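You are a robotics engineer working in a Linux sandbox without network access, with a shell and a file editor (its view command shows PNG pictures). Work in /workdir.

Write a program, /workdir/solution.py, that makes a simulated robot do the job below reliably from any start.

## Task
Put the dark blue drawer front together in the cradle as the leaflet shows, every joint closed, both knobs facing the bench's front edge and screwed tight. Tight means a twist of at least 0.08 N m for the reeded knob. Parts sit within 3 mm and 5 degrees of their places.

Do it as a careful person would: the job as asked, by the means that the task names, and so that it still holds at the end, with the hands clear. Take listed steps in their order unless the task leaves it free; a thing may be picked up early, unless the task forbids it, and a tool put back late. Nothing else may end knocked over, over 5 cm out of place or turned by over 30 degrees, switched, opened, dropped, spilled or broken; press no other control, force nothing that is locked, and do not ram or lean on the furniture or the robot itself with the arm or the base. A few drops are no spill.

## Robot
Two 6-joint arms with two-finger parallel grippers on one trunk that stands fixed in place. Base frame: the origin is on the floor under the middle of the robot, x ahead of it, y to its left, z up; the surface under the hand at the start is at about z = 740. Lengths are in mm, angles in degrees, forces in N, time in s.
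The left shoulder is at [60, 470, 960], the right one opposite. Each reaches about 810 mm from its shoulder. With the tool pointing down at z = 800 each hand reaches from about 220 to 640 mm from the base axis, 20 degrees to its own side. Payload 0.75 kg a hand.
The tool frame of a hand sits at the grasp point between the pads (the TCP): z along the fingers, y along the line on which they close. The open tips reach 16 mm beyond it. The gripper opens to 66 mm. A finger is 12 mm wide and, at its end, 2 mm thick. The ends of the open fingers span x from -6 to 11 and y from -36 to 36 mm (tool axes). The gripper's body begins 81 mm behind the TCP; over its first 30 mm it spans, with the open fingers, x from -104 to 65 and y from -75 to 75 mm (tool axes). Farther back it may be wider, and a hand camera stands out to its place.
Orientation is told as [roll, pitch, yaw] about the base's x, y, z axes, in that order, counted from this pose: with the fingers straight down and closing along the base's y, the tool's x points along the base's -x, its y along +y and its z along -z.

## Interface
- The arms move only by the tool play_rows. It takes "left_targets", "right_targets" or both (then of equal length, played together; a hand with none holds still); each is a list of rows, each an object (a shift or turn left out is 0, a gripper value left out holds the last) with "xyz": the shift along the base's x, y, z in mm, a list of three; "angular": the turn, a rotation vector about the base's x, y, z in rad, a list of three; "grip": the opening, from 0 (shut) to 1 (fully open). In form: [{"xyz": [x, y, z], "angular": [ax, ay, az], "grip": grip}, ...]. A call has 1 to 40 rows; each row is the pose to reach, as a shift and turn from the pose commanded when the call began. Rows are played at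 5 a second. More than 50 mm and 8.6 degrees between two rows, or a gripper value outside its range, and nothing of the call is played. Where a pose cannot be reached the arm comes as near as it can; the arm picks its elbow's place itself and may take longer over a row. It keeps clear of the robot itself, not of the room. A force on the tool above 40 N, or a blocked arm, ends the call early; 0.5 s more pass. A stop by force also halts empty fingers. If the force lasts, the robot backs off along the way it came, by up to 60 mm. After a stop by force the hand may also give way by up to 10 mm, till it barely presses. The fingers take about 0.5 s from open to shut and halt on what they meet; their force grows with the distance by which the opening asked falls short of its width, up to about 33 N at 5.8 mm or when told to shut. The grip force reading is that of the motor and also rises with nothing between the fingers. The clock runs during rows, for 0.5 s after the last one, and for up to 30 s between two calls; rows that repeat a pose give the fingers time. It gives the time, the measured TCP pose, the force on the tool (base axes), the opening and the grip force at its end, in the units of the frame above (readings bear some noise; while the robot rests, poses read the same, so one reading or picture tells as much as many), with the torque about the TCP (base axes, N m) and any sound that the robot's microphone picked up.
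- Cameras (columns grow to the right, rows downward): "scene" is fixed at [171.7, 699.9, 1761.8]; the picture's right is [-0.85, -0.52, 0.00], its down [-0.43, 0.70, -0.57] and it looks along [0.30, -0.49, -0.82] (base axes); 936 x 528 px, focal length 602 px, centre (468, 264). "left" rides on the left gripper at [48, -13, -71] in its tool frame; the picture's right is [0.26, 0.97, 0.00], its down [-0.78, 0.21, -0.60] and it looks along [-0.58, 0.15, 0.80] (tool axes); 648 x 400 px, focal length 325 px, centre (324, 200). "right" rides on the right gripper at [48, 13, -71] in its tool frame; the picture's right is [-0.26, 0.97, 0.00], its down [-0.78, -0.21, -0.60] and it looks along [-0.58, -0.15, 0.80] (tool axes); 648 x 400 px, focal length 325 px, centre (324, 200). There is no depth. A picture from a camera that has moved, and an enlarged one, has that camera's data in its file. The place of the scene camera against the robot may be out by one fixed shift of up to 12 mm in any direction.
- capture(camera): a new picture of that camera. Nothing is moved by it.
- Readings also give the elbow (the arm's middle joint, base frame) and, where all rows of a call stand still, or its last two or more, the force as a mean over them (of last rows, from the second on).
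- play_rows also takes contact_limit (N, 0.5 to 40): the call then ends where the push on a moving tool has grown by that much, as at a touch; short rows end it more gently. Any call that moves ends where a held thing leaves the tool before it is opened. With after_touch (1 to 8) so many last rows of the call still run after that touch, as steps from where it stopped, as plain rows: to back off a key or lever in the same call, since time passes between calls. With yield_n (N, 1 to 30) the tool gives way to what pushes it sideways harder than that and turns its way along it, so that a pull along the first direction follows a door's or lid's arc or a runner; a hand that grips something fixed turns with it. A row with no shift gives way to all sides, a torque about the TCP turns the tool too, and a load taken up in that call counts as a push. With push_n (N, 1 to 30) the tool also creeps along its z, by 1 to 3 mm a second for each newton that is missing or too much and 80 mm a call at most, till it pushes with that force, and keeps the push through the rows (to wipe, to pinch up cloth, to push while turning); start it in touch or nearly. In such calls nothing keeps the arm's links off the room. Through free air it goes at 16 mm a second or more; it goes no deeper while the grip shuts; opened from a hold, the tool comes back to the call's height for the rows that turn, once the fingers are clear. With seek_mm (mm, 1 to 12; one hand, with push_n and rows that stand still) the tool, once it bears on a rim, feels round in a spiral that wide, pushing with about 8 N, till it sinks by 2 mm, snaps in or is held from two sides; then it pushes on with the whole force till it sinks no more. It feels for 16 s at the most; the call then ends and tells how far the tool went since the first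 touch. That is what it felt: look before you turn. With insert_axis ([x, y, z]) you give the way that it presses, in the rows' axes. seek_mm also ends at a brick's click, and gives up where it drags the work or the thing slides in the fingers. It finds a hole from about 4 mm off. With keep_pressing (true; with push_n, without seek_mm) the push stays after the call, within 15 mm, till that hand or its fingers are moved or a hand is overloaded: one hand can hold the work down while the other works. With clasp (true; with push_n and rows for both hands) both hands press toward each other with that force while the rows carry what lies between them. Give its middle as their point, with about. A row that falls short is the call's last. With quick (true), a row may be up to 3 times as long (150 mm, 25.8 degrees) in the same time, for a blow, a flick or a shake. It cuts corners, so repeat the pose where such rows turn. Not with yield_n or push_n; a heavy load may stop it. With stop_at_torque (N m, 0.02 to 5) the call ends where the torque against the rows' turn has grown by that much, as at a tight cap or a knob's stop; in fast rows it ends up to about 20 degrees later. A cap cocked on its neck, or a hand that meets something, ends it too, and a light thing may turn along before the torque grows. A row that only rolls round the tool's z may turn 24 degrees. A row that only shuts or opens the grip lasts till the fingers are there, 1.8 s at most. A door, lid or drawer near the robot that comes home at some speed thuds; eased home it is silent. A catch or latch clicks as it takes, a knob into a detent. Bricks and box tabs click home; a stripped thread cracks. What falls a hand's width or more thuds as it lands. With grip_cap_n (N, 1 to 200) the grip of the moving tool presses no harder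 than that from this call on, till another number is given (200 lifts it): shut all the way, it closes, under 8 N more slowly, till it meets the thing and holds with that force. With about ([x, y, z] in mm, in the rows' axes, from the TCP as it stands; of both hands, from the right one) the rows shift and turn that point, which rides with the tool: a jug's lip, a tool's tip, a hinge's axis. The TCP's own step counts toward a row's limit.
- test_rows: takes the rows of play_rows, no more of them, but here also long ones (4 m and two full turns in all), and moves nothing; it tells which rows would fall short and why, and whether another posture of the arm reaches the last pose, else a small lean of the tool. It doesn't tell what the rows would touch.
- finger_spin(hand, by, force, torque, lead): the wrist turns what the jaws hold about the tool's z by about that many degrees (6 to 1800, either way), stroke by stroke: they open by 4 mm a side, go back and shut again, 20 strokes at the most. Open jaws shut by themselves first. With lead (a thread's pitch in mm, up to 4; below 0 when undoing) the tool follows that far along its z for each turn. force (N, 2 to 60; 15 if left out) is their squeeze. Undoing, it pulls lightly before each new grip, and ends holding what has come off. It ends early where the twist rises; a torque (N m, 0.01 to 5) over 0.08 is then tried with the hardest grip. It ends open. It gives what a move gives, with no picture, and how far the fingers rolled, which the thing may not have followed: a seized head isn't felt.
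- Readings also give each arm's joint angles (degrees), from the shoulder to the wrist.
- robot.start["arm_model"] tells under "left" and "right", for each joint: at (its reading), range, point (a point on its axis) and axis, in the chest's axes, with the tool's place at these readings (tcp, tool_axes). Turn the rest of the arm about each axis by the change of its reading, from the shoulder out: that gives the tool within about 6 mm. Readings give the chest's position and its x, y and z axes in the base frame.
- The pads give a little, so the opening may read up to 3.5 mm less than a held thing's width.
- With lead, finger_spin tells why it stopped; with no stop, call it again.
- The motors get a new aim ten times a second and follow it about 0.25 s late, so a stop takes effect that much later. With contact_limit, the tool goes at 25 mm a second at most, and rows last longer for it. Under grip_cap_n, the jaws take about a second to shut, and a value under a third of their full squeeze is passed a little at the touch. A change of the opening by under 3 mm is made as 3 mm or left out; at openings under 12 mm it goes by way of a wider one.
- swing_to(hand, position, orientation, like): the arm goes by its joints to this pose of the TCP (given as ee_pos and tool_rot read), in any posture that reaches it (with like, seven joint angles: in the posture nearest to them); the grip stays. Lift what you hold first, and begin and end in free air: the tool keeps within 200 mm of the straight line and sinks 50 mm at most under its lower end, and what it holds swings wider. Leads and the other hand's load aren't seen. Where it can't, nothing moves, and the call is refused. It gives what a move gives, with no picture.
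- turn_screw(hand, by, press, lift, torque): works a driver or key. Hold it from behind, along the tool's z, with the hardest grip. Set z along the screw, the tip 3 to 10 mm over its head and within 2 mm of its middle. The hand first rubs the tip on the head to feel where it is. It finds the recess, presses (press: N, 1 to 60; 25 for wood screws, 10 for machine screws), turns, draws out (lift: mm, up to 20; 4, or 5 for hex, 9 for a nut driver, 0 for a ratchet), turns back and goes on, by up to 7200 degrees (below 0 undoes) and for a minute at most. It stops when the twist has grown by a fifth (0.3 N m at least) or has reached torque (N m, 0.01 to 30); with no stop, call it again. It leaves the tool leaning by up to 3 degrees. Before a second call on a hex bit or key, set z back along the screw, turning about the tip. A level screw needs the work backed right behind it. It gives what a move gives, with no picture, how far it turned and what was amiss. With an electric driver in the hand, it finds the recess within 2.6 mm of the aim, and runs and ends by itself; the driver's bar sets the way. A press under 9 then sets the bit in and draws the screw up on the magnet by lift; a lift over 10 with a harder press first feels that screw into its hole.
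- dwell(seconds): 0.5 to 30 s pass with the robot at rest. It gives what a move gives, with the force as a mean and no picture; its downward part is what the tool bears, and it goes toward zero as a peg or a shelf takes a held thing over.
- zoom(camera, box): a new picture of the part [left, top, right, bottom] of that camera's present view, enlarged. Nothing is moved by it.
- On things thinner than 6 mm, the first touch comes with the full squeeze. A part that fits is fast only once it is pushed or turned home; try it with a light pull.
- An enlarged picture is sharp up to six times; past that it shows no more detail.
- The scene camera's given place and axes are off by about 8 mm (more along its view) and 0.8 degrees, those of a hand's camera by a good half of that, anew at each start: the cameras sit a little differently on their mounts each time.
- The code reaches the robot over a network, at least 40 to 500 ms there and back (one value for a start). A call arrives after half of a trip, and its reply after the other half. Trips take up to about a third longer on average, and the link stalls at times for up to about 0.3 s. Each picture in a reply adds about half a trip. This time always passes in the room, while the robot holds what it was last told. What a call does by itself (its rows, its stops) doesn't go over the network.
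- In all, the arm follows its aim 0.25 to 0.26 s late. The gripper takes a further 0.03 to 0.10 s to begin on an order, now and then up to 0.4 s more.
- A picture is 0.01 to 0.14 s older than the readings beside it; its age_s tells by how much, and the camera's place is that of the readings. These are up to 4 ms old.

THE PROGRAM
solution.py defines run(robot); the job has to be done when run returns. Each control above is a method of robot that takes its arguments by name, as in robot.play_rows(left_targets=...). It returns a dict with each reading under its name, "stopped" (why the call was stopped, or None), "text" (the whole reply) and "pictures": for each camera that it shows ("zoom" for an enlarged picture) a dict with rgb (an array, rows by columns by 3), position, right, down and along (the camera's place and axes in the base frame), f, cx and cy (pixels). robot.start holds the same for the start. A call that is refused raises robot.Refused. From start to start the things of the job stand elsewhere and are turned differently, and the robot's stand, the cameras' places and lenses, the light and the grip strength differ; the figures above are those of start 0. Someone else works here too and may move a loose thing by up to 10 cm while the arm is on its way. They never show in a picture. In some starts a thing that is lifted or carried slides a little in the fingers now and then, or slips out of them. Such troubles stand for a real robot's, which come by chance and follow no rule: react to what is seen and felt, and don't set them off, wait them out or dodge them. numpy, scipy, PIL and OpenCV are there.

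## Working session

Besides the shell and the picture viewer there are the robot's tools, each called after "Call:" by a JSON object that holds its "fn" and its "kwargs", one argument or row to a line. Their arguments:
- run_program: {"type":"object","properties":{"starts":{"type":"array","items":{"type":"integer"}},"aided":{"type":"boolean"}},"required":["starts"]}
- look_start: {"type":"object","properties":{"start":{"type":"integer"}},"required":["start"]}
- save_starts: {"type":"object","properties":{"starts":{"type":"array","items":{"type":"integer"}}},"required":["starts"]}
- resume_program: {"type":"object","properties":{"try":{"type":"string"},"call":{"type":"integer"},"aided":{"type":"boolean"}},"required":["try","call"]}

Start 0 reads:
time: 0.0
left_ee_pos: [354.5, 222.8, 1027.0]
left_tool_rot: [0.4, 0.4, 0.0]
left_ft_force: [-0.4, 0.5, 0.7]
left_wrist_torque: [0.02, -0.06, 0.0]
left_grip_width: 66.0
left_gripper_force: 0.1
left_joint angles: [40.0, 5.5, 0.0, 89.5, 0.0, 85.6, 40.0]
left_elbow: [127.2, 412.9, 1252.9]
right_ee_pos: [287.0, -40.7, 1052.8]
right_tool_rot: [-0.7, 0.3, 0.1]
right_ft_force: [-0.4, 0.2, 0.0]
right_wrist_torque: [-0.01, -0.02, -0.02]
right_grip_width: 66.0
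right_gripper_force: 0.1
right_joint angles: [62.1, 28.0, 0.0, 51.3, 0.0, 101.4, 62.0]
right_elbow: [151.1, -299.1, 1197.0]
chest position: [-0.0, -0.1, 960.0]
chest axes: [[1.0, 0.0004, 0.0], [-0.0004, 1.0, 0.0], [0.0, 0.0, 1.0]]
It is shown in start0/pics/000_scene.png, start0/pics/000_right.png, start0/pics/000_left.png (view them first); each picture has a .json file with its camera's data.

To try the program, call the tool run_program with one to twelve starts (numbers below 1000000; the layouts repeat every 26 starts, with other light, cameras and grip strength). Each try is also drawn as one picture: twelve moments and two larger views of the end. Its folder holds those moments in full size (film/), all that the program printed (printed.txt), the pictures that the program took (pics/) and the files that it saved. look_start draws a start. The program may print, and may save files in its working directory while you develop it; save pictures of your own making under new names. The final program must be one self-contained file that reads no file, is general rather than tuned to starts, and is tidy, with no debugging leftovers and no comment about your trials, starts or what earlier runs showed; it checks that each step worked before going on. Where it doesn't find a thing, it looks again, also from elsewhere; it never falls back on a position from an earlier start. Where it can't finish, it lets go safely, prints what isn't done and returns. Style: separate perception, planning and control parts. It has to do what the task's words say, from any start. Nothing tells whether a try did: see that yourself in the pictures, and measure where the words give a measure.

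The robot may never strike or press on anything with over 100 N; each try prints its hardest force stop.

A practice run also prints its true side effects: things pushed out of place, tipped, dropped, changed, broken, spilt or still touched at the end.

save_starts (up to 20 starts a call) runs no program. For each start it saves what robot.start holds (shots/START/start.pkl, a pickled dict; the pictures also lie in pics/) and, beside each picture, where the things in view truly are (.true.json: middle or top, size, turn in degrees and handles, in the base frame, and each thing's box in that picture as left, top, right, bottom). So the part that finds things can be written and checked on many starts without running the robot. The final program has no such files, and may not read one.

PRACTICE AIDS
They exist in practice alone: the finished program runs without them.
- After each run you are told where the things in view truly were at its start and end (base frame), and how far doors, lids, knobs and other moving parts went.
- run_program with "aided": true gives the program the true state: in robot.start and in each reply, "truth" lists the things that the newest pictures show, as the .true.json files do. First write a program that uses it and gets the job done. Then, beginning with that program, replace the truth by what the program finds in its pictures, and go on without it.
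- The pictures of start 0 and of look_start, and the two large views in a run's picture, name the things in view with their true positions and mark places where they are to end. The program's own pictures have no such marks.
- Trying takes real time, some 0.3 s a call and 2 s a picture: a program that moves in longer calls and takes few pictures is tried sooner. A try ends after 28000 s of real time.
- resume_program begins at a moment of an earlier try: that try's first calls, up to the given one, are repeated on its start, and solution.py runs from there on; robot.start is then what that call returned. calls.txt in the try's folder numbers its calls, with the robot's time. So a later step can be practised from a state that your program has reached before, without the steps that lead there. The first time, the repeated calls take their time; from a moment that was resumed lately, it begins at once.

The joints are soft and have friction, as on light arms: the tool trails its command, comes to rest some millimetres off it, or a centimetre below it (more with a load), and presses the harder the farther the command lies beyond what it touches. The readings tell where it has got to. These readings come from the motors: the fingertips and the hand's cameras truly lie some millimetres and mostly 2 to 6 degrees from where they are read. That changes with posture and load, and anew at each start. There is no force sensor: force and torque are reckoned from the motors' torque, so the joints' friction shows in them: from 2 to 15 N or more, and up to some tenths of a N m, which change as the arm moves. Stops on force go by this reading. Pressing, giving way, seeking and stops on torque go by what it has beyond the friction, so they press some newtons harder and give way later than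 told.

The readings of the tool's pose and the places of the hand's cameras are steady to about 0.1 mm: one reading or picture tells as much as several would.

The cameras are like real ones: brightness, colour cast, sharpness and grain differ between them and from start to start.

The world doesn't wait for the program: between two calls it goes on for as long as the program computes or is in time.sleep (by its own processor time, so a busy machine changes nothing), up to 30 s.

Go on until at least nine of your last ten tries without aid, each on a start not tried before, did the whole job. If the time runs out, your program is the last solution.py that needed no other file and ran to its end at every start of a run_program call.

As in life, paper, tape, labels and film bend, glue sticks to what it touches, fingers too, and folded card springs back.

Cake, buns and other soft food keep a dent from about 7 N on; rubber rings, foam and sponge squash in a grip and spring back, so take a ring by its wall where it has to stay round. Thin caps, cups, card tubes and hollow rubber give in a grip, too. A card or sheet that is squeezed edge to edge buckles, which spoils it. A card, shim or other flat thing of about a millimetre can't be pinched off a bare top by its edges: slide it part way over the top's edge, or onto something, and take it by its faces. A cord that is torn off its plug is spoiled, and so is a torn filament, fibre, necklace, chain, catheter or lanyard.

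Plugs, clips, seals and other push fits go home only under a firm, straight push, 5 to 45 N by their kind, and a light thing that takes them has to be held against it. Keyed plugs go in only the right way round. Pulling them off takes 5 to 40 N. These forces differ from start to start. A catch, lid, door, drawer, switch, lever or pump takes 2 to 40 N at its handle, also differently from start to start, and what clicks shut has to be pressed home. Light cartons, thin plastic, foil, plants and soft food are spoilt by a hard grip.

```bash
cd /workdir; ls -laR . | head -50; cat start0/pics/*.json; nproc; free -g; python3 -V; pip list 2>/dev/null
```

```text
.:
total 16
drwxr-xr-x  4 agent agent 4096 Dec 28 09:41 .
drwxr-xr-x 22 root  root  4096 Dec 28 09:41 ..
drwxr-xr-x  2 agent agent 4096 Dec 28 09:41 pics
drwxr-xr-x  3 agent agent 4096 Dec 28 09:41 start0

./pics:
total 8
drwxr-xr-x 2 agent agent 4096 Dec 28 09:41 .
drwxr-xr-x 4 agent agent 4096 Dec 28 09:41 ..

./start0:
total 12
drwxr-xr-x 3 agent agent 4096 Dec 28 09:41 .
drwxr-xr-x 4 agent agent 4096 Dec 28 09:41 ..
drwxr-xr-x 2 agent agent 4096 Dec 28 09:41 pics

./start0/pics:
total 1420
drwxr-xr-x 2 agent agent   4096 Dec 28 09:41 .
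drwxr-xr-x 3 agent agent   4096 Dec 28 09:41 ..
-rw-r--r-- 1 agent agent    195 Jan  1  1970 000_left.json
-rw-r--r-- 1 agent agent 401924 Jan  1  1970 000_left.png
-rw-r--r-- 1 agent agent    197 Jan  1  1970 000_right.json
-rw-r--r-- 1 agent agent 380103 Jan  1  1970 000_right.png
-rw-r--r-- 1 agent agent    194 Jan  1  1970 000_scene.json
-rw-r--r-- 1 agent agent 643540 Jan  1  1970 000_scene.png
{"position": [307.3, 209.1, 1098.1], "right": [-0.2564, 0.9666, 0.008], "down": [0.7806, 0.2022, 0.5915], "along": [0.5701, 0.1579, -0.8063], "f": 324.9, "cx": 324.0, "cy": 200.0, "age_s": 0.029}{"position": [239.8, -27.4, 1124.3], "right": [0.2535, 0.9672, -0.0133], "down": [0.7802, -0.1963, 0.5941], "along": [0.5719, -0.161, -0.8043], "f": 324.9, "cx": 324.0, "cy": 200.0, "age_s": 0.023}{"position": [171.7, 699.9, 1761.8], "right": [-0.8523, -0.523, 0.0], "down": [-0.4283, 0.698, -0.5739], "along": [0.3002, -0.4891, -0.8189], "f": 601.5, "cx": 468.0, "cy": 264.0, "age_s": 0.11}2
               total        used        free      shared  buff/cache   available
Mem:               3           0           3           0           0           3
Swap:              0           0           0
Python 3.13.15
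```

View /workdir/start0/pics/000_scene.png

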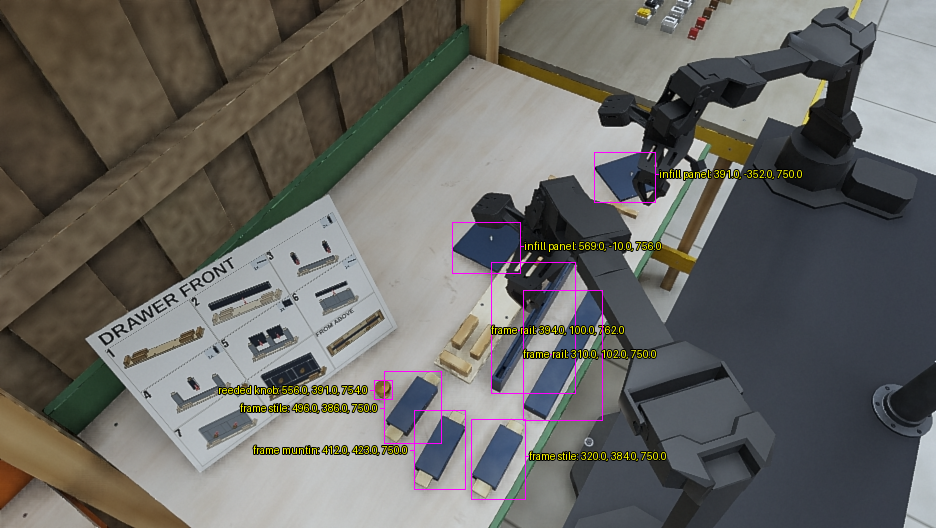

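View /workdir/start0/pics/000_right.png

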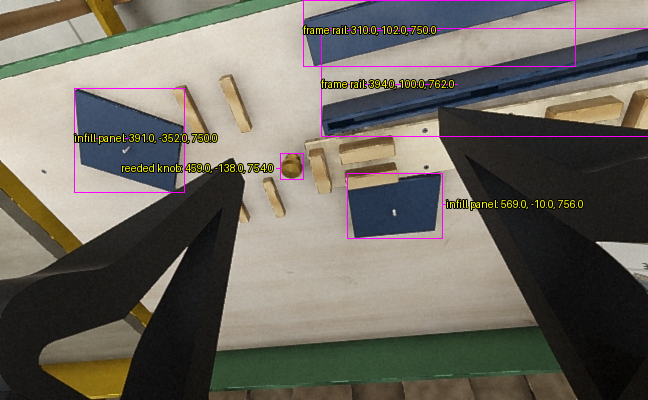

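View /workdir/start0/pics/000_left.png

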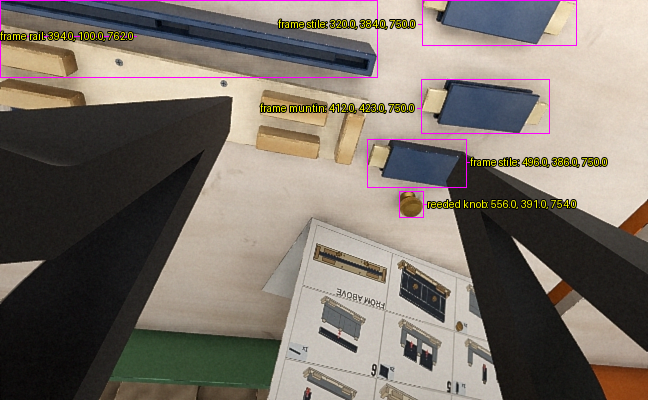

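Call:
{"fn": "save_starts", "kwargs": {
  "starts": [0,1,2,3,4,5,6,7,8,9,10,11,12,13,14,15,16,17,18,19]
}}

```text
shots/0: start.pkl, pics/000_scene.true.json, pics/000_right.true.json, pics/000_left.true.json
shots/1: start.pkl, pics/000_scene.true.json, pics/000_right.true.json, pics/000_left.true.json
shots/2: start.pkl, pics/000_scene.true.json, pics/000_right.true.json, pics/000_left.true.json
shots/3: start.pkl, pics/000_scene.true.json, pics/000_right.true.json, pics/000_left.true.json
shots/4: start.pkl, pics/000_scene.true.json, pics/000_right.true.json, pics/000_left.true.json
shots/5: start.pkl, pics/000_scene.true.json, pics/000_right.true.json, pics/000_left.true.json
shots/6: start.pkl, pics/000_scene.true.json, pics/000_right.true.json, pics/000_left.true.json
shots/7: start.pkl, pics/000_scene.true.json, pics/000_right.true.json, pics/000_left.true.json
shots/8: start.pkl, pics/000_scene.true.json, pics/000_right.true.json, pics/000_left.true.json
shots/9: start.pkl, pics/000_scene.true.json, pics/000_right.true.json, pics/000_left.true.json
shots/10: start.pkl, pics/000_scene.true.json, pics/000_right.true.json, pics/000_left.true.json
shots/11: start.pkl, pics/000_scene.true.json, pics/000_right.true.json, pics/000_left.true.json
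shots/12: start.pkl, pics/000_scene.true.json, pics/000_right.true.json, pics/000_left.true.json
shots/13: start.pkl, pics/000_scene.true.json, pics/000_right.true.json, pics/000_left.true.json
shots/14: start.pkl, pics/000_scene.true.json, pics/000_right.true.json, pics/000_left.true.json
shots/15: start.pkl, pics/000_scene.true.json, pics/000_right.true.json, pics/000_left.true.json
shots/16: start.pkl, pics/000_scene.true.json, pics/000_right.true.json, pics/000_left.true.json
shots/17: start.pkl, pics/000_scene.true.json, pics/000_right.true.json, pics/000_left.true.json
shots/18: start.pkl, pics/000_scene.true.json, pics/000_right.true.json, pics/000_left.true.json
shots/19: start.pkl, pics/000_scene.true.json, pics/000_right.true.json, pics/000_left.true.json
```

```bash
cd /workdir; ls -R shots | head -40; python3 -c "
import numpy, scipy, cv2, PIL
print(numpy.__version__, scipy.__version__, cv2.__version__, PIL.__version__)"; python3 -c "import matplotlib; print(matplotlib.__version__)"; which gcc g++ cc
```

```text
shots:
0
1
10
11
12
13
14
15
16
17
18
19
2
3
4
5
6
7
8
9

shots/0:
pics
start.pkl

shots/0/pics:
000_left.json
000_left.png
000_left.true.json
000_right.json
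000_right.png
000_right.true.json
000_scene.json
000_scene.png
000_scene.true.json

shots/1:
pics
start.pkl
2.3.5 1.16.1 4.12.0 12.3.0Traceback (most recent call last):
  File "<string>", line 1, in <module>
    import matplotlib; print(matplotlib.__version__)
    ^^^^^^^^^^^^^^^^^
ModuleNotFoundError: No module named 'matplotlib'
which: no gcc in (/usr/local/sbin:/usr/local/bin:/usr/sbin:/usr/bin:/sbin:/bin)
which: no g++ in (/usr/local/sbin:/usr/local/bin:/usr/sbin:/usr/bin:/sbin:/bin)
which: no cc in (/usr/local/sbin:/usr/local/bin:/usr/sbin:/usr/bin:/sbin:/bin)
```

```bash
cd /workdir; cat shots/0/pics/000_scene.true.json; echo; python3 -c "
import pickle,pprint
d=pickle.load(open('shots/0/start.pkl','rb'))
for k,v in d.items():
    if k=='pictures':
        for c,p in v.items(): print(c,{a:(b.shape if a=='rgb' else b) for a,b in p.items()})
    else: print(k); pprint.pprint(v,width=200)
"
```

```text
{"time_s": 0.0, "things": [{"name": "frame rail", "centre": [394.0, 100.0, 762.0], "size": [360.0, 20.0, 45.0], "yaw": -88.0, "tilt": 0, "foot_top_z": [740.0, 785.0], "box": [491, 262, 575, 393]}, {"name": "frame rail", "centre": [310.0, 102.0, 750.0], "size": [360.0, 20.0, 45.0], "yaw": -88.0, "tilt": 90, "foot_top_z": [740.0, 760.0], "box": [523, 290, 602, 420]}, {"name": "frame stile", "centre": [320.0, 384.0, 750.0], "size": [45.0, 20.0, 140.0], "yaw": 2.0, "tilt": 90, "foot_top_z": [740.0, 760.0], "box": [471, 419, 525, 499]}, {"name": "frame muntin", "centre": [412.0, 423.0, 750.0], "size": [45.0, 20.0, 140.0], "yaw": 5.0, "tilt": 90, "foot_top_z": [740.0, 760.0], "box": [414, 410, 465, 489]}, {"name": "frame stile", "centre": [496.0, 386.0, 750.0], "size": [45.0, 20.0, 140.0], "yaw": 1.0, "tilt": 90, "foot_top_z": [740.0, 760.0], "box": [384, 371, 441, 443]}, {"name":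 "infill panel", "centre": [569.0, -10.0, 756.0], "size": [130.0, 118.0, 20.0], "yaw": 87.0, "tilt": 6, "foot_top_z": [740.0, 772.0], "box": [452, 222, 520, 273]}, {"name": "infill panel", "centre": [391.0, -352.0, 750.0], "size": [130.0, 118.0, 20.0], "yaw": 55.0, "tilt": 0, "foot_top_z": [740.0, 760.0], "box": [594, 152, 655, 202]}, {"name": "reeded knob", "centre": [556.0, 391.0, 754.0], "size": [30.0, 30.0, 29.0], "yaw": 169.0, "tilt": 0, "foot_top_z": [740.0, 769.0], "box": [374, 380, 392, 399]}, {"name": "reeded knob", "centre": [459.0, -138.0, 754.0], "size": [30.0, 30.0, 29.0], "yaw": -161.0, "tilt": 0, "foot_top_z": [740.0, 769.0]}]}
stopped
None
text
('time: 0.0\n'
 'left_ee_pos: [354.5, 222.8, 1027.0]\n'
 'left_tool_rot: [0.4, 0.4, 0.0]\n'
 'left_ft_force: [-0.4, 0.5, 0.7]\n'
 'left_wrist_torque: [0.02, -0.06, 0.0]\n'
 'left_grip_width: 66.0\n'
 'left_gripper_force: 0.1\n'
 'left_joint angles: [40.0, 5.5, 0.0, 89.5, 0.0, 85.6, 40.0]\n'
 'left_elbow: [127.2, 412.9, 1252.9]\n'
 'right_ee_pos: [287.0, -40.7, 1052.8]\n'
 'right_tool_rot: [-0.7, 0.3, 0.1]\n'
 'right_ft_force: [-0.4, 0.2, 0.0]\n'
 'right_wrist_torque: [-0.01, -0.02, -0.02]\n'
 'right_grip_width: 66.0\n'
 'right_gripper_force: 0.1\n'
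 'right_joint angles: [62.1, 28.0, 0.0, 51.3, 0.0, 101.4, 62.0]\n'
 'right_elbow: [151.1, -299.1, 1197.0]\n'
 'chest position: [-0.0, -0.1, 960.0]\n'
 'chest axes: [[1.0, 0.0004, 0.0], [-0.0004, 1.0, 0.0], [0.0, 0.0, 1.0]]')
time
0.0
left_ee_pos
[354.5, 222.8, 1027.0]
left_tool_rot
[0.4, 0.4, 0.0]
left_ft_force
[-0.4, 0.5, 0.7]
left_wrist_torque
[0.02, -0.06, 0.0]
left_grip_width
66.0
left_gripper_force
0.1
left_joint angles
[40.0, 5.5, 0.0, 89.5, 0.0, 85.6, 40.0]
left_elbow
[127.2, 412.9, 1252.9]
right_ee_pos
[287.0, -40.7, 1052.8]
right_tool_rot
[-0.7, 0.3, 0.1]
right_ft_force
[-0.4, 0.2, 0.0]
right_wrist_torque
[-0.01, -0.02, -0.02]
right_grip_width
66.0
right_gripper_force
0.1
right_joint angles
[62.1, 28.0, 0.0, 51.3, 0.0, 101.4, 62.0]
right_elbow
[151.1, -299.1, 1197.0]
chest position
[-0.0, -0.1, 960.0]
chest axes
[[1.0, 0.0004, 0.0], [-0.0004, 1.0, 0.0], [0.0, 0.0, 1.0]]
scene {'position': array([ 171.7,  699.9, 1761.8]), 'right': array([-0.8523, -0.523 ,  0.    ]), 'down': array([-0.4283,  0.698 , -0.5739]), 'along': array([ 0.3002, -0.4891, -0.8189]), 'f': 601.5, 'cx': 468.0, 'cy': 264.0, 'age_s': 0.11, 'rgb': (528, 936, 3)}
right {'position': array([ 239.8,  -27.4, 1124.3]), 'right': array([ 0.2535,  0.9672, -0.0133]), 'down': array([ 0.7802, -0.1963,  0.5941]), 'along': array([ 0.5719, -0.161 , -0.8043]), 'f': 324.9, 'cx': 324.0, 'cy': 200.0, 'age_s': 0.023, 'rgb': (400, 648, 3)}
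left {'position': array([ 307.3,  209.1, 1098.1]), 'right': array([-0.2564,  0.9666,  0.008 ]), 'down': array([0.7806, 0.2022, 0.5915]), 'along': array([ 0.5701,  0.1579, -0.8063]), 'f': 324.9, 'cx': 324.0, 'cy': 200.0, 'age_s': 0.029, 'rgb': (400, 648, 3)}
arm_model
{'left': {'at': [40.03, 5.51, 0.0, 89.48, 0.02, 85.63, 39.97],
          'axis': [[0.0, 0.0, -1.0], [0.6431, 0.7658, 0.0], [0.0, 0.0, 0.0], [0.6431, 0.7658, 0.0], [-0.7629, 0.6407, 0.0868], [0.6431, 0.7658, -0.0003], [0.0084, -0.0067, 0.9999]],
          'point': [[60.0, 470.0, -48.0], [60.0, 470.0, 0.0], [60.0, 470.0, 0.0], [127.4, 413.4, 292.9], [280.0, 285.2, 275.5], [356.3, 221.2, 266.8], [355.4, 221.9, 162.1]],
          'range': [[-175.0, 175.0], [-104.0, 70.0], [0.0, 0.0], [2.0, 178.0], [-175.0, 175.0], [-105.0, 126.0], [-175.0, 175.0]],
          'slides': [False, False, False, False, False, False, False],
          'tcp': [354.7, 222.5, 67.1],
          'tool_axes': [[-1.0, 0.0001, 0.0076], [0.0001, 1.0, 0.0067], [-0.0076, 0.0067, -0.9999]]},
 'right': {'at': [62.12, 28.0, 0.0, 51.34, 0.04, 101.43, 61.99],
           'axis': [[0.0, 0.0, 1.0], [-0.8839, 0.4677, 0.0], [0.0, 0.0, 0.0], [-0.8839, 0.4677, 0.0], [0.4596, 0.8686, 0.1851], [-0.8839, 0.4676, 0.0007], [-0.0069, -0.0116, -0.9999]],
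           'point': [[60.0, -470.0, -48.1], [60.0, -470.0, 0.0], [60.0, -470.0, 0.0], [150.5, -299.0, 236.9], [242.4, -125.3, 273.9], [288.3, -38.5, 292.4], [287.6, -39.7, 187.7]],
           'range': [[-175.0, 175.0], [-104.0, 70.0], [0.0, 0.0], [2.0, 178.0], [-175.0, 175.0], [-105.0, 126.0], [-175.0, 175.0]],
           'slides': [False, False, False, False, False, False, False],
           'tcp': [287.0, -40.8, 92.7],
           'tool_axes': [[-1.0, -0.0016, 0.0061], [-0.0016, 0.9999, -0.0116], [-0.0061, -0.0116, -0.9999]]}}
```

Call:
{"fn": "save_starts", "kwargs": {
  "starts": [20,21,22,23,24,25]
}}

```text
shots/20: start.pkl, pics/000_scene.true.json, pics/000_right.true.json, pics/000_left.true.json
shots/21: start.pkl, pics/000_scene.true.json, pics/000_right.true.json, pics/000_left.true.json
shots/22: start.pkl, pics/000_scene.true.json, pics/000_right.true.json, pics/000_left.true.json
shots/23: start.pkl, pics/000_scene.true.json, pics/000_right.true.json, pics/000_left.true.json
shots/24: start.pkl, pics/000_scene.true.json, pics/000_right.true.json, pics/000_left.true.json
shots/25: start.pkl, pics/000_scene.true.json, pics/000_right.true.json, pics/000_left.true.json
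```

```bash
cd /workdir; python3 -c "
import json,pickle
for s in range(26):
    th={}
    for c in ['scene','left','right']:
        for t in json.load(open(f'shots/{s}/pics/000_{c}.true.json'))['things']:
            th[(t['name'],tuple(t['centre']))]=t
    d=pickle.load(open(f'shots/{s}/start.pkl','rb'))
    print('---',s,d['left_ee_pos'],d['right_ee_pos'],d['pictures']['scene']['position'],d['pictures']['scene']['f'],d['pictures']['left']['f'])
    for k in sorted(th):
        t=th[k]; print('   ',t['name'],t['centre'],t['size'],t['yaw'],t['tilt'],t['foot_top_z'])
" | head -150
python3 -c "
from PIL import Image
for k in range(3):
    W=Image.new('RGB',(936*2,528*3))
    for i in range(6):
        W.paste(Image.open(f'/workdir/shots/{k*6+i}/pics/000_scene.png'),((i%2)*936,(i//2)*528))
    W.save(f'/tmp/m{k}.png')
"
```

```text
--- 0 [354.5, 222.8, 1027.0] [287.0, -40.7, 1052.8] [ 171.7  699.9 1761.8] 601.5 324.9
    frame muntin [412.0, 423.0, 750.0] [45.0, 20.0, 140.0] 5.0 90 [740.0, 760.0]
    frame rail [310.0, 102.0, 750.0] [360.0, 20.0, 45.0] -88.0 90 [740.0, 760.0]
    frame rail [394.0, 100.0, 762.0] [360.0, 20.0, 45.0] -88.0 0 [740.0, 785.0]
    frame stile [320.0, 384.0, 750.0] [45.0, 20.0, 140.0] 2.0 90 [740.0, 760.0]
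    frame stile [496.0, 386.0, 750.0] [45.0, 20.0, 140.0] 1.0 90 [740.0, 760.0]
    infill panel [391.0, -352.0, 750.0] [130.0, 118.0, 20.0] 55.0 0 [740.0, 760.0]
    infill panel [569.0, -10.0, 756.0] [130.0, 118.0, 20.0] 87.0 6 [740.0, 772.0]
    reeded knob [459.0, -138.0, 754.0] [30.0, 30.0, 29.0] -161.0 0 [740.0, 769.0]
    reeded knob [556.0, 391.0, 754.0] [30.0, 30.0, 29.0] 169.0 0 [740.0, 769.0]
--- 1 [378.4, 241.7, 1031.6] [343.6, -85.4, 988.0] [ 107.9  963.5 1426.6] 670.2 324.9
    frame muntin [438.0, 382.0, 750.0] [45.0, 20.0, 140.0] 31.0 90 [740.0, 760.0]
    frame rail [307.0, 30.0, 750.0] [360.0, 20.0, 45.0] -91.0 90 [740.0, 760.0]
    frame rail [387.0, 77.0, 762.0] [360.0, 20.0, 45.0] -87.0 0 [740.0, 785.0]
    frame stile [332.0, 392.0, 750.0] [45.0, 20.0, 140.0] 1.0 90 [740.0, 760.0]
    frame stile [566.0, 349.0, 750.0] [45.0, 20.0, 140.0] 29.0 90 [740.0, 760.0]
    infill panel [494.0, 74.0, 762.0] [130.0, 118.0, 20.0] -173.0 0 [752.0, 772.0]
    infill panel [588.0, -144.0, 758.0] [130.0, 118.0, 20.0] 125.0 8 [740.0, 775.0]
    reeded knob [377.0, 525.0, 754.0] [30.0, 30.0, 29.0] 35.0 0 [740.0, 769.0]
    reeded knob [424.0, -332.0, 754.0] [30.0, 30.0, 29.0] 141.0 0 [740.0, 769.0]
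--- 2 [326.3, 138.1, 1039.1] [278.1, -80.1, 1087.5] [ 171.4  548.8 1700.7] 657.7 324.9
    frame muntin [424.0, 291.0, 750.0] [45.0, 20.0, 140.0] -13.0 90 [740.0, 760.0]
    frame rail [317.0, -34.0, 750.0] [360.0, 20.0, 45.0] -92.0 90 [740.0, 760.0]
    frame rail [382.0, -8.0, 762.0] [360.0, 20.0, 45.0] -89.0 0 [740.0, 785.0]
    frame stile [338.0, 314.0, 750.0] [45.0, 20.0, 140.0] 5.0 90 [740.0, 760.0]
    frame stile [557.0, 335.0, 750.0] [45.0, 20.0, 140.0] 19.0 90 [740.0, 760.0]
    infill panel [375.0, -377.0, 760.0] [130.0, 118.0, 20.0] 165.0 8 [740.0, 781.0]
    infill panel [525.0, -5.0, 760.0] [130.0, 118.0, 20.0] 149.0 7 [740.0, 781.0]
    reeded knob [422.0, 434.0, 754.0] [30.0, 30.0, 29.0] 113.0 0 [740.0, 769.0]
    reeded knob [535.0, -439.0, 754.0] [30.0, 30.0, 29.0] -22.0 0 [740.0, 769.0]
--- 3 [369.4, 282.6, 1028.3] [349.0, -57.5, 1006.9] [-200.5  803.3 1882.2] 725.3 324.9
    frame muntin [395.0, 405.0, 750.0] [45.0, 20.0, 140.0] -2.0 90 [740.0, 760.0]
    frame rail [340.0, 62.0, 750.0] [360.0, 20.0, 45.0] -96.0 90 [740.0, 760.0]
    frame rail [417.0, 59.0, 762.0] [360.0, 20.0, 45.0] -89.0 0 [740.0, 785.0]
    frame stile [311.0, 400.0, 750.0] [45.0, 20.0, 140.0] -5.0 90 [740.0, 760.0]
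    frame stile [507.0, 419.0, 750.0] [45.0, 20.0, 140.0] -24.0 90 [740.0, 760.0]
    infill panel [365.0, -213.0, 764.0] [130.0, 118.0, 20.0] -90.0 0 [754.0, 774.0]
    infill panel [581.0, -137.0, 758.0] [130.0, 118.0, 20.0] -123.0 7 [740.0, 776.0]
    leaflet [732.0, 324.0, 873.0] [420.0, 193.0, 265.0] -80.0 0 [740.0, 1005.0]
    reeded knob [431.0, -416.0, 754.0] [30.0, 30.0, 29.0] 140.0 0 [740.0, 769.0]
    reeded knob [509.0, 564.0, 754.0] [30.0, 30.0, 29.0] -40.0 0 [740.0, 769.0]
--- 4 [283.5, 62.2, 1071.1] [373.4, -188.7, 1003.6] [-150.3 -492.4 1552.3] 617.0 324.9
    frame muntin [451.0, 267.0, 750.0] [45.0, 20.0, 140.0] -1.0 90 [740.0, 760.0]
    frame rail [356.0, -45.0, 750.0] [360.0, 20.0, 45.0] -83.0 90 [740.0, 760.0]
    frame rail [557.0, -73.0, 762.0] [360.0, 20.0, 45.0] 87.0 0 [740.0, 785.0]
    frame stile [339.0, 284.0, 750.0] [45.0, 20.0, 140.0] 0.0 90 [740.0, 760.0]
    frame stile [521.0, 235.0, 750.0] [45.0, 20.0, 140.0] -5.0 90 [740.0, 760.0]
    infill panel [340.0, -318.0, 763.0] [130.0, 118.0, 20.0] 91.0 11 [740.0, 785.0]
    infill panel [567.0, -399.0, 761.0] [130.0, 118.0, 20.0] -108.0 11 [740.0, 782.0]
    reeded knob [316.0, 431.0, 754.0] [30.0, 30.0, 29.0] 92.0 0 [740.0, 769.0]
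    reeded knob [344.0, -445.0, 754.0] [30.0, 30.0, 29.0] -93.0 0 [740.0, 769.0]
--- 5 [441.2, 372.8, 996.6] [350.7, -44.3, 960.8] [  -8.3 1040.4 1769.6] 725.3 324.9
    frame muntin [447.0, 431.0, 750.0] [45.0, 20.0, 140.0] 1.0 90 [740.0, 760.0]
    frame rail [327.0, 61.0, 750.0] [360.0, 20.0, 45.0] -90.0 90 [740.0, 760.0]
    frame rail [387.0, 127.0, 762.0] [360.0, 20.0, 45.0] -90.0 0 [740.0, 785.0]
    frame stile [330.0, 422.0, 750.0] [45.0, 20.0, 140.0] 10.0 90 [740.0, 760.0]
    frame stile [562.0, 423.0, 750.0] [45.0, 20.0, 140.0] -2.0 90 [740.0, 760.0]
    infill panel [542.0, -154.0, 763.0] [130.0, 118.0, 20.0] -147.0 11 [740.0, 786.0]
    infill panel [565.0, 64.0, 757.0] [130.0, 118.0, 20.0] 128.0 5 [740.0, 775.0]
    leaflet [779.0, 445.0, 873.0] [420.0, 193.0, 265.0] -77.0 0 [740.0, 1005.0]
    reeded knob [372.0, 553.0, 754.0] [30.0, 30.0, 29.0] 70.0 0 [740.0, 769.0]
    reeded knob [579.0, -326.0, 754.0] [30.0, 30.0, 29.0] 107.0 0 [740.0, 769.0]
--- 6 [352.8, 309.5, 1048.6] [349.2, -54.7, 960.5] [  66.3 -460.6 1618.3] 661.8 324.9
    frame muntin [415.0, 498.0, 750.0] [45.0, 20.0, 140.0] 10.0 90 [740.0, 760.0]
    frame rail [340.0, 168.0, 750.0] [360.0, 20.0, 45.0] -96.0 90 [740.0, 760.0]
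    frame rail [417.0, 91.0, 762.0] [360.0, 20.0, 45.0] -91.0 0 [740.0, 785.0]
    frame stile [331.0, 477.0, 750.0] [45.0, 20.0, 140.0] 8.0 90 [740.0, 760.0]
    frame stile [548.0, 370.0, 750.0] [45.0, 20.0, 140.0] 13.0 90 [740.0, 760.0]
    infill panel [455.0, -197.0, 764.0] [130.0, 118.0, 20.0] -103.0 0 [754.0, 774.0]
    infill panel [586.0, 33.0, 750.0] [130.0, 118.0, 20.0] 100.0 0 [740.0, 760.0]
    reeded knob [438.0, 632.0, 754.0] [30.0, 30.0, 29.0] -72.0 0 [740.0, 769.0]
    reeded knob [602.0, -216.0, 754.0] [30.0, 30.0, 29.0] -175.0 0 [740.0, 769.0]
--- 7 [319.3, 153.1, 1060.2] [376.6, -182.0, 1013.6] [-145.   634.2 1447.3] 636.2 324.9
    frame muntin [461.0, 335.0, 750.0] [45.0, 20.0, 140.0] -4.0 90 [740.0, 760.0]
    frame rail [366.0, 43.0, 750.0] [360.0, 20.0, 45.0] -91.0 90 [740.0, 760.0]
    frame rail [435.0, 2.0, 762.0] [360.0, 20.0, 45.0] -91.0 0 [740.0, 785.0]
    frame stile [388.0, 325.0, 750.0] [45.0, 20.0, 140.0] -6.0 90 [740.0, 760.0]
    frame stile [552.0, 333.0, 750.0] [45.0, 20.0, 140.0] 13.0 90 [740.0, 760.0]
    infill panel [415.0, -263.0, 764.0] [130.0, 118.0, 20.0] -90.0 0 [754.0, 774.0]
    infill panel [577.0, -331.0, 759.0] [130.0, 118.0, 20.0] -177.0 9 [740.0, 779.0]
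    reeded knob [393.0, 538.0, 754.0] [30.0, 30.0, 29.0] 125.0 0 [740.0, 769.0]
    reeded knob [420.0, -408.0, 754.0] [30.0, 30.0, 29.0] 89.0 0 [740.0, 769.0]
--- 8 [332.8, 121.9, 1037.1] [327.6, -134.5, 1057.2] [-149.4 1239.3 1953.7] 725.3 324.9
    frame muntin [457.0, 278.0, 750.0] [45.0, 20.0, 140.0] -8.0 90 [740.0, 760.0]
    frame rail [325.0, -76.0, 750.0] [360.0, 20.0, 45.0] -88.0 90 [740.0, 760.0]
    frame rail [388.0, -31.0, 762.0] [360.0, 20.0, 45.0] -93.0 0 [740.0, 785.0]
    frame stile [330.0, 246.0, 750.0] [45.0, 20.0, 140.0] -6.0 90 [740.0, 760.0]
    frame stile [587.0, 265.0, 750.0] [45.0, 20.0, 140.0] 14.0 90 [740.0, 760.0]
    infill panel [365.0, -363.0, 764.0] [130.0, 118.0, 20.0] -90.0 0 [754.0, 774.0]
    infill panel [570.0, -53.0, 757.0] [130.0, 118.0, 20.0] -121.0 5 [740.0, 774.0]
    reeded knob [318.0, 354.0, 754.0] [30.0, 30.0, 29.0] -75.0 0 [740.0, 769.0]
    reeded knob [445.0, -565.0, 754.0] [30.0, 30.0, 29.0] -58.0 0 [740.0, 769.0]
--- 9 [392.3, 305.7, 1070.5] [351.3, -40.5, 960.5] [ -21.5 -512.9 1507. ] 631.5 324.9
    frame muntin [395.0, 437.0, 750.0] [45.0, 20.0, 140.0] -1.0 90 [740.0, 760.0]
    frame rail [327.0, 151.0, 750.0] [360.0, 20.0, 45.0] -89.0 90 [740.0, 760.0]
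    frame rail [395.0, 163.0, 762.0] [360.0, 20.0, 45.0] 91.0 0 [740.0, 785.0]
    frame stile [315.0, 439.0, 750.0] [45.0, 20.0, 140.0] 7.0 90 [740.0, 760.0]
    frame stile [477.0, 463.0, 750.0] [45.0, 20.0, 140.0] -2.0 90 [740.0, 760.0]
    infill panel [400.0, -155.0, 764.0] [130.0, 118.0, 20.0] -118.0 0 [754.0, 774.0]
    infill panel [580.0, -102.0, 759.0] [130.0, 118.0, 20.0] 8.0 8 [740.0, 779.0]
    leaflet [632.0, 497.0, 873.0] [420.0, 193.0, 265.0] -91.0 0 [740.0, 1005.0]
    reeded knob [337.0, 638.0, 754.0] [30.0, 30.0, 29.0] -62.0 0 [740.0, 769.0]
    reeded knob [451.0, -320.0, 754.0] [30.0, 30.0, 29.0] 112.0 0 [740.0, 769.0]
--- 10 [380.6, 172.9, 991.9] [332.4, -122.2, 1001.8] [-544.6 -720.2 2251. ] 725.3 324.9
    frame muntin [398.0, 296.0, 750.0] [45.0, 20.0, 140.0] -10.0 90 [740.0, 760.0]
    frame rail [320.0, 26.0, 750.0] [360.0, 20.0, 45.0] -86.0 90 [740.0, 760.0]
    frame rail [398.0, 28.0, 762.0] [360.0, 20.0, 45.0] -91.0 0 [740.0, 785.0]
    frame stile [312.0, 314.0, 750.0] [45.0, 20.0, 140.0] 5.0 90 [740.0, 760.0]
    frame stile [521.0, 289.0, 750.0] [45.0, 20.0, 140.0] 19.0 90 [740.0, 760.0]
    infill panel [365.0, -313.0, 764.0] [130.0, 118.0, 20.0] -90.0 0 [754.0, 774.0]
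    infill panel [565.0, -81.0, 757.0] [130.0, 118.0, 20.0] -49.0 5 [740.0, 775.0]
    leaflet [722.0, 370.0, 873.0] [420.0, 193.0, 265.0] -98.0 0 [740.0, 1005.0]
    reeded knob [345.0, -447.0, 754.0] [30.0, 30.0, 29.0] 9.0 0 [740.0, 769.0]
    reeded knob [467.0, 447.0, 754.0] [30.0, 30.0, 29.0] -78.0 0 [740.0, 769.0]
--- 11 [404.9, 299.3, 1057.0] [346.2, -74.6, 1036.9] [-450.5  804.9 1670.4] 725.3 324.9
    frame muntin [412.0, 427.0, 750.0] [45.0, 20.0, 140.0] 8.0 90 [740.0, 760.0]
    frame rail [310.0, 116.0, 750.0] [360.0, 20.0, 45.0] -88.0 90 [740.0, 760.0]
    frame rail [403.0, 101.0, 762.0] [360.0, 20.0, 45.0] -96.0 0 [740.0, 785.0]
    frame stile [330.0, 413.0, 750.0] [45.0, 20.0, 140.0] -8.0 90 [740.0, 760.0]
    frame stile [510.0, 419.0, 750.0] [45.0, 20.0, 140.0] -24.0 90 [740.0, 760.0]
    infill panel [538.0, -282.0, 760.0] [130.0, 118.0, 20.0] 100.0 9 [740.0, 779.0]
    infill panel [604.0, 65.0, 750.0] [130.0, 118.0, 20.0] 12.0 0 [740.0, 760.0]
    leaflet [780.0, 386.0, 873.0] [420.0, 193.0, 265.0] -78.0 0 [740.0, 1005.0]
    reeded knob [329.0, -455.0, 754.0] [30.0, 30.0, 29.0] -138.0 0 [740.0, 769.0]
    reeded knob [475.0, 589.0, 754.0] [30.0, 30.0, 29.0] -144.0 0 [740.0, 769.0]
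--- 12 [361.6, 209.1, 1014.9] [282.7, -66.6, 1076.9] [ 130.2 -738.  1445.4] 620.8 324.9
    frame muntin [483.0, 321.0, 750.0] [45.0, 20.0, 140.0] -1.0 90 [740.0, 760.0]
    frame rail [317.0, -26.0, 750.0] [360.0, 20.0, 45.0] -93.0 90 [740.0, 760.0]
    frame rail [390.0, 29.0, 762.0] [360.0, 20.0, 45.0] -91.0 0 [740.0, 785.0]
    frame stile [319.0, 309.0, 750.0] [45.0, 20.0, 140.0] -8.0 90 [740.0, 760.0]
    frame stile [551.0, 324.0, 750.0] [45.0, 20.0, 140.0] 4.0 90 [740.0, 760.0]
    infill panel [522.0, -20.0, 760.0] [130.0, 118.0, 20.0] -79.0 9 [740.0, 781.0]
    infill panel [530.0, -320.0, 764.0] [130.0, 118.0, 20.0] -4.0 0 [754.0, 774.0]
    reeded knob [491.0, 447.0, 754.0] [30.0, 30.0, 29.0] 180.0 0 [740.0, 769.0]
    reeded knob [576.0, -420.0, 754.0] [30.0, 30.0, 29.0] -84.0 0 [740.0, 769.0]
--- 13 [344.2, 83.7, 1019.6] [410.7, -281.7, 1010.2] [ 207.8  996.  1683.2] 725.3 324.9
    frame muntin [403.0, 238.0, 750.0] [45.0, 20.0, 140.0] 0.0 90 [740.0, 760.0]
    frame rail [315.0, -156.0, 750.0] [360.0, 20.0, 45.0] -92.0 90 [740.0, 760.0]
    frame rail [399.0, -107.0, 762.0] [360.0, 20.0, 45.0] -89.0 0 [740.0, 785.0]
    frame stile [334.0, 197.0, 750.0] [45.0, 20.0, 140.0] 3.0 90 [740.0, 760.0]
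    frame stile [515.0, 206.0, 750.0] [45.0, 20.0, 140.0] -16.0 90 [740.0, 760.0]
    infill panel [476.0, -563.0, 750.0] [130.0, 118.0, 20.0] 161.0 0 [740.0, 760.0]
    infill panel [572.0, -278.0, 756.0] [130.0, 118.0, 20.0] 80.0 6 [740.0, 772.0]
    leaflet [711.0, 207.0, 873.0] [420.0, 193.0, 265.0] -99.0 0 [740.0, 1005.0]
    reeded knob [446.0, -351.0, 754.0] [30.0, 30.0, 29.0] 110.0 0 [740.0, 769.0]
    reeded knob [472.0, 333.0, 754.0] [30.0, 30.0, 29.0] 50.0 0 [740.0, 769.0]
--- 14 [381.1, 238.0, 1013.2] [340.8, -93.6, 1012.6] [ 170.8  929.4 1452.4] 557.1 324.9
    frame muntin [462.0, 421.0, 750.0] [45.0, 20.0, 140.0] -24.0 90 [740.0, 760.0]
    frame rail [326.0, 55.0, 750.0] [360.0, 20.0, 45.0] -91.0 90 [740.0, 760.0]
    frame rail [394.0, 23.0, 762.0] [360.0, 20.0, 45.0] -90.0 0 [740.0, 785.0]Exception ignored on flushing sys.stdout:
BrokenPipeError: [Errno 32] Broken pipe
```

View /tmp/m0.png

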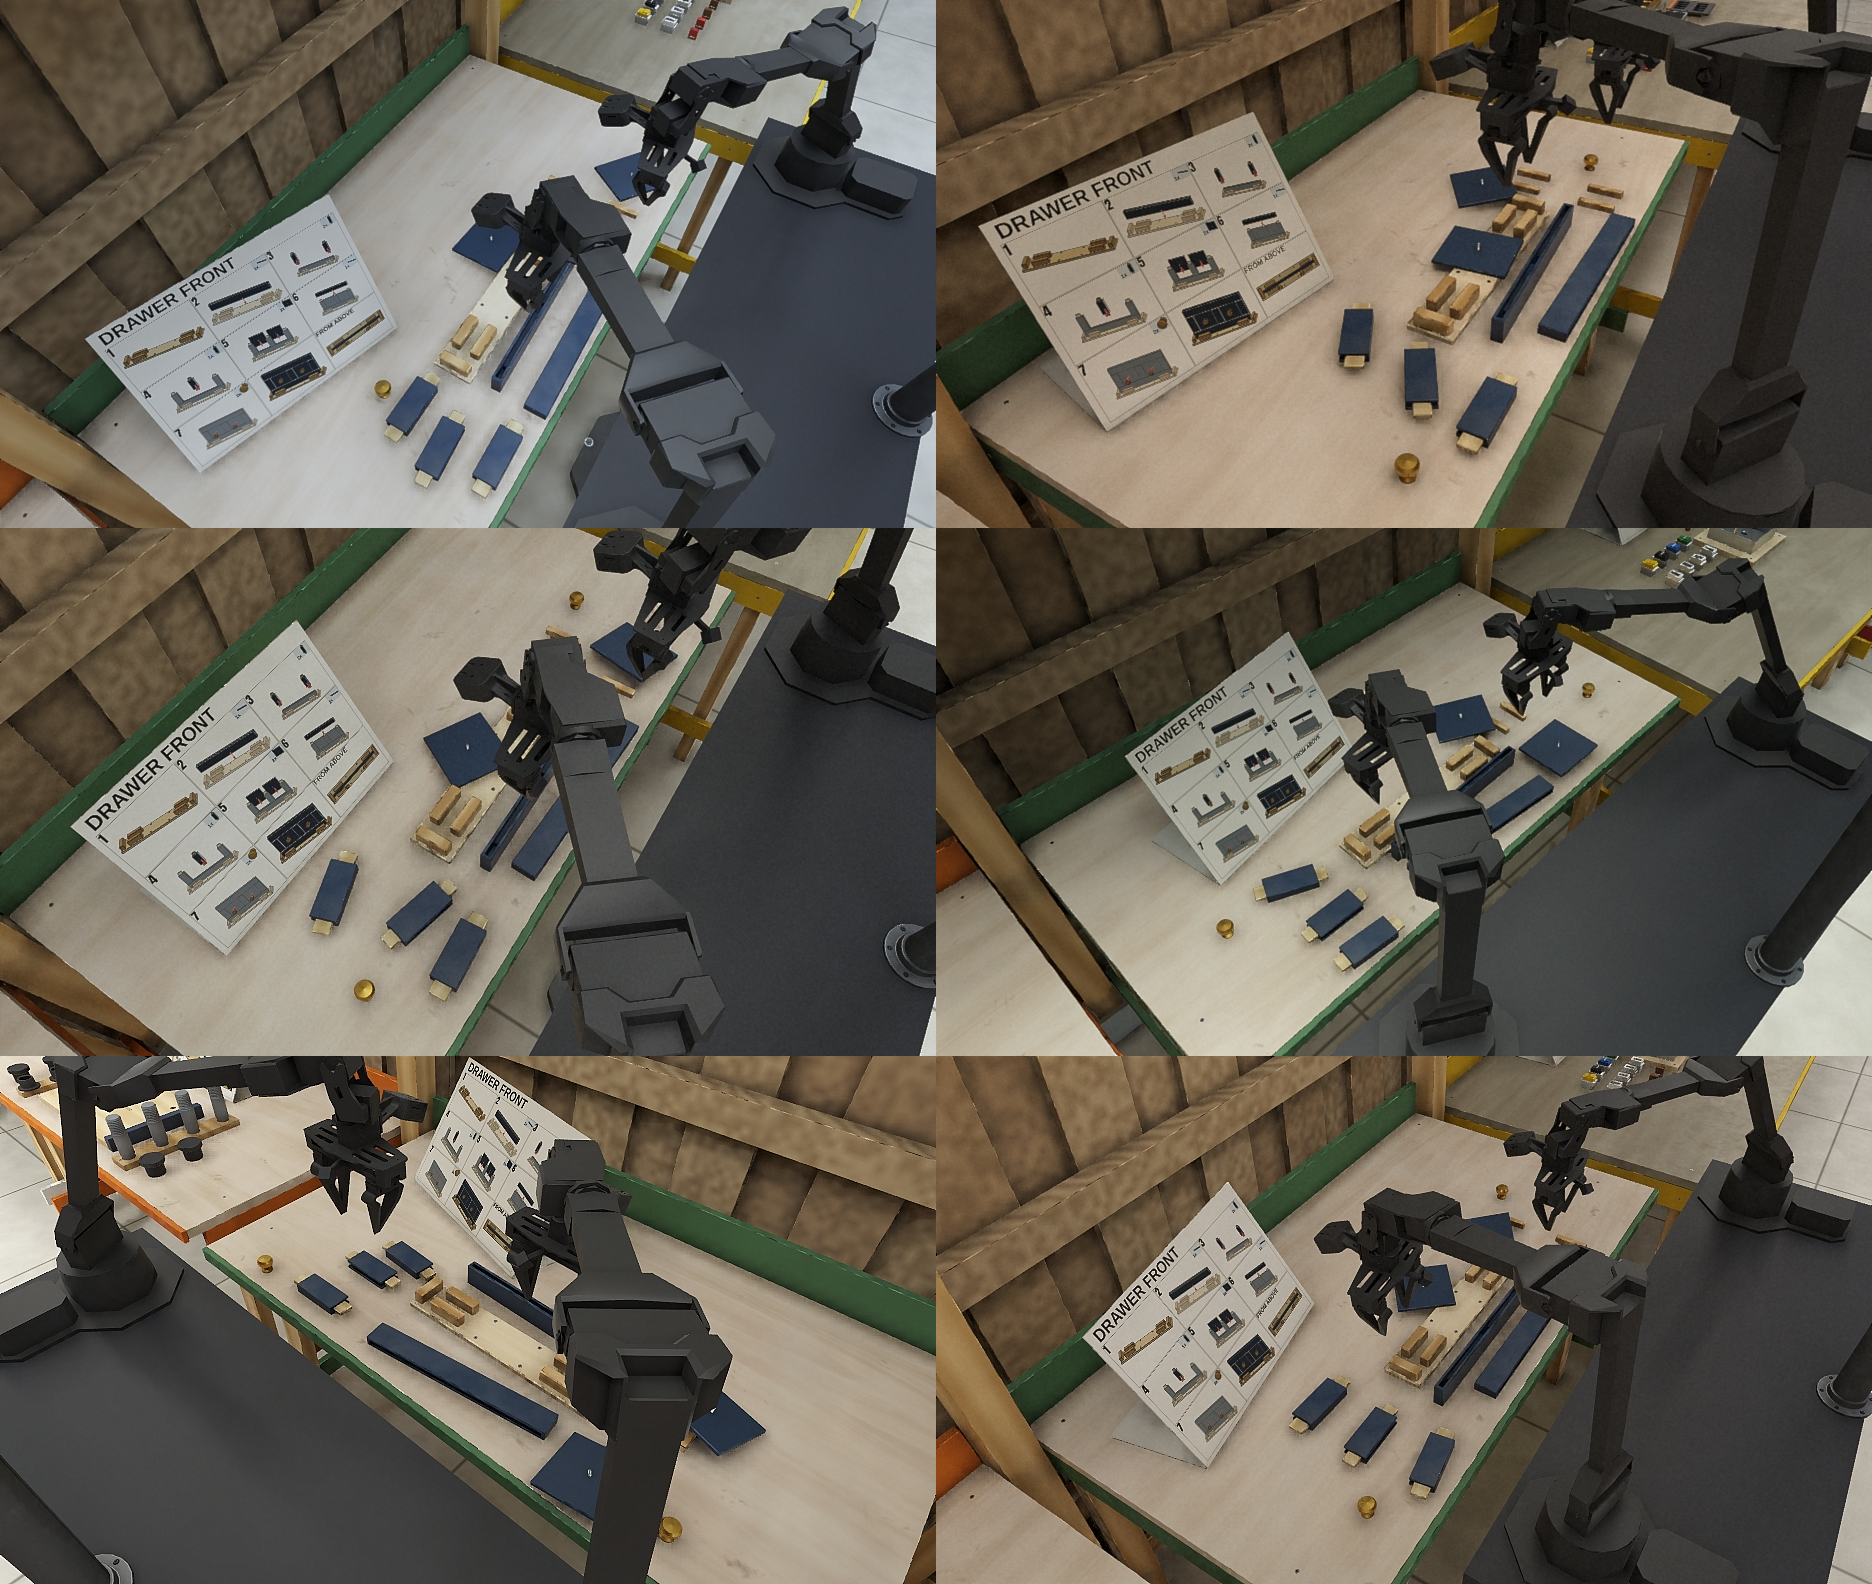

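```bash
cd /workdir; cat > solution.py <<'EOF'
import numpy as np
def run(robot):
    for box in ([80,180,410,480],[100,230,260,390],[200,200,360,360],[240,290,400,410],[140,350,290,470],[370,360,540,510],[420,240,620,430]):
        r=robot.zoom(camera="scene",box=box)
        print({k:(v.shape if k=='rgb' else v) for k,v in r['pictures']['zoom'].items()})
    print(r.keys()); print(r['text'])
    for box in ([360,0,600,240],[150,0,400,180]):
        r=robot.zoom(camera="left",box=box)
        print({k:(v.shape if k=='rgb' else v) for k,v in r['pictures']['zoom'].items()})
    print(robot.start.get('truth'))
    print([a for a in dir(robot) if not a.startswith('_')])
EOF
```

```text
(no output)
```

Call:
{"fn": "run_program", "kwargs": {
  "starts": [0],
  "aided": true
}}

```text
start 0: the program ran to its end; ended at 1 s after 9 calls; force stops 0; side effects: none; picture: runs/003_start0/film.png
truly, at the start (base frame, mm): frame rail middle [394.0, 100.0, 762.0], turned -88.0 degrees; frame rail middle [310.0, 102.0, 750.0], turned -88.0 degrees; frame stile middle [320.0, 384.0, 750.0], turned 2.0 degrees; frame muntin middle [412.0, 423.0, 750.0], turned 5.0 degrees; frame stile middle [496.0, 386.0, 750.0], turned 1.0 degrees; infill panel middle [569.0, -10.0, 756.0], turned 87.0 degrees; infill panel middle [391.0, -352.0, 750.0], turned 55.0 degrees; reeded knob middle [556.0, 391.0, 754.0], turned 169.0 degrees; reeded knob middle [459.0, -138.0, 754.0], turned -161.0 degrees
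truly, at the end (base frame, mm): frame rail middle [394.0, 100.0, 762.0], turned -88.0 degrees; frame rail middle [310.0, 102.0, 750.0], turned -88.0 degrees; frame stile middle [320.0, 384.0, 750.0], turned 2.0 degrees; frame muntin middle [412.0, 423.0, 750.0], turned 5.0 degrees; frame stile middle [496.0, 386.0, 750.0], turned 1.0 degrees; infill panel middle [569.0, -10.0, 756.0], turned 87.0 degrees; infill panel middle [391.0, -352.0, 750.0], turned 55.0 degrees; reeded knob middle [556.0, 391.0, 754.0], turned 169.0 degrees; reeded knob middle [459.0, -138.0, 754.0], turned -161.0 degrees
_s': 0.11, 'rgb': (528, 936, 3)}
{'position': array([ 171.7,  699.9, 1761.8]), 'right': array([-0.8523, -0.523 ,  0.    ]), 'down': array([-0.4283,  0.698 , -0.5739]), 'along': array([ 0.3002, -0.4891, -0.8189]), 'f': 2117.2, 'cx': 513.8, 'cy': -337.9, 'age_s': 0.059, 'rgb': (528, 936, 3)}
{'position': array([ 171.7,  699.9, 1761.8]), 'right': array([-0.8523, -0.523 ,  0.    ]), 'down': array([-0.4283,  0.698 , -0.5739]), 'along': array([ 0.3002, -0.4891, -0.8189]), 'f': 1671.5, 'cx': 323.5, 'cy': 66.7, 'age_s': 0.113, 'rgb': (528, 936, 3)}
dict_keys(['stopped', 'text', '2.78 times; it has an f, cx and cy of its own', 'truth', 'pictures'])
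2.78 times; it has an f, cx and cy of its own
{'position': array([ 307.3,  209. , 1098. ]), 'right': array([-0.256 ,  0.9667,  0.0082]), 'down': array([0.7807, 0.2017, 0.5915]), 'along': array([ 0.57  ,  0.1578, -0.8063]), 'f': 541.5, 'cx': 108.0, 'cy': 333.3, 'age_s': 0.051, 'rgb': (400, 648, 3)}
{'position': array([ 307.3,  209. , 1098. ]), 'right': array([-0.256 ,  0.9667,  0.0082]), 'down': array([0.7808, 0.2017, 0.5915]), 'along': array([ 0.57  ,  0.1578, -0.8063]), 'f': 722.0, 'cx': 432.9, 'cy': 444.4, 'age_s': 0.038, 'rgb': (400, 648, 3)}
[{'name': 'frame rail', 'centre': [394.0, 100.0, 762.0], 'size': [360.0, 20.0, 45.0], 'yaw': -88.0, 'tilt': 0, 'foot_top_z': [740.0, 785.0]}, {'name': 'frame rail', 'centre': [310.0, 102.0, 750.0], 'size': [360.0, 20.0, 45.0], 'yaw': -88.0, 'tilt': 90, 'foot_top_z': [740.0, 760.0]}, {'name': 'frame stile', 'centre': [320.0, 384.0, 750.0], 'size': [45.0, 20.0, 140.0], 'yaw': 2.0, 'tilt': 90, 'foot_top_z': [740.0, 760.0]}, {'name': 'frame muntin', 'centre': [412.0, 423.0, 750.0], 'size': [45.0, 20.0, 140.0], 'yaw': 5.0, 'tilt': 90, 'foot_top_z': [740.0, 760.0]}, {'name': 'frame stile', 'centre': [496.0, 386.0, 750.0], 'size': [45.0, 20.0, 140.0], 'yaw': 1.0, 'tilt': 90, 'foot_top_z': [740.0, 760.0]}, {'name': 'infill panel', 'centre': [569.0, -10.0, 756.0], 'size': [130.0, 118.0, 20.0], 'yaw': 87.0, 'tilt': 6, 'foot_top_z': [740.0, 772.0]}, {'name': 'infill panel', 'centre': [391.0, -352.0, 750.0], 'size': [130.0, 118.0, 20.0], 'yaw': 55.0, 'tilt': 0, 'foot_top_z': [740.0, 760.0]}, {'name': 'reeded knob', 'centre': [556.0, 391.0, 754.0], 'size': [30.0, 30.0, 29.0], 'yaw': 169.0, 'tilt': 0, 'foot_top_z': [740.0, 769.0]}, {'name': 'reeded knob', 'centre': [459.0, -138.0, 754.0], 'size': [30.0, 30.0, 29.0], 'yaw': -161.0, 'tilt': 0, 'foot_top_z':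 [740.0, 769.0]}]
['Refused', 'start']
```

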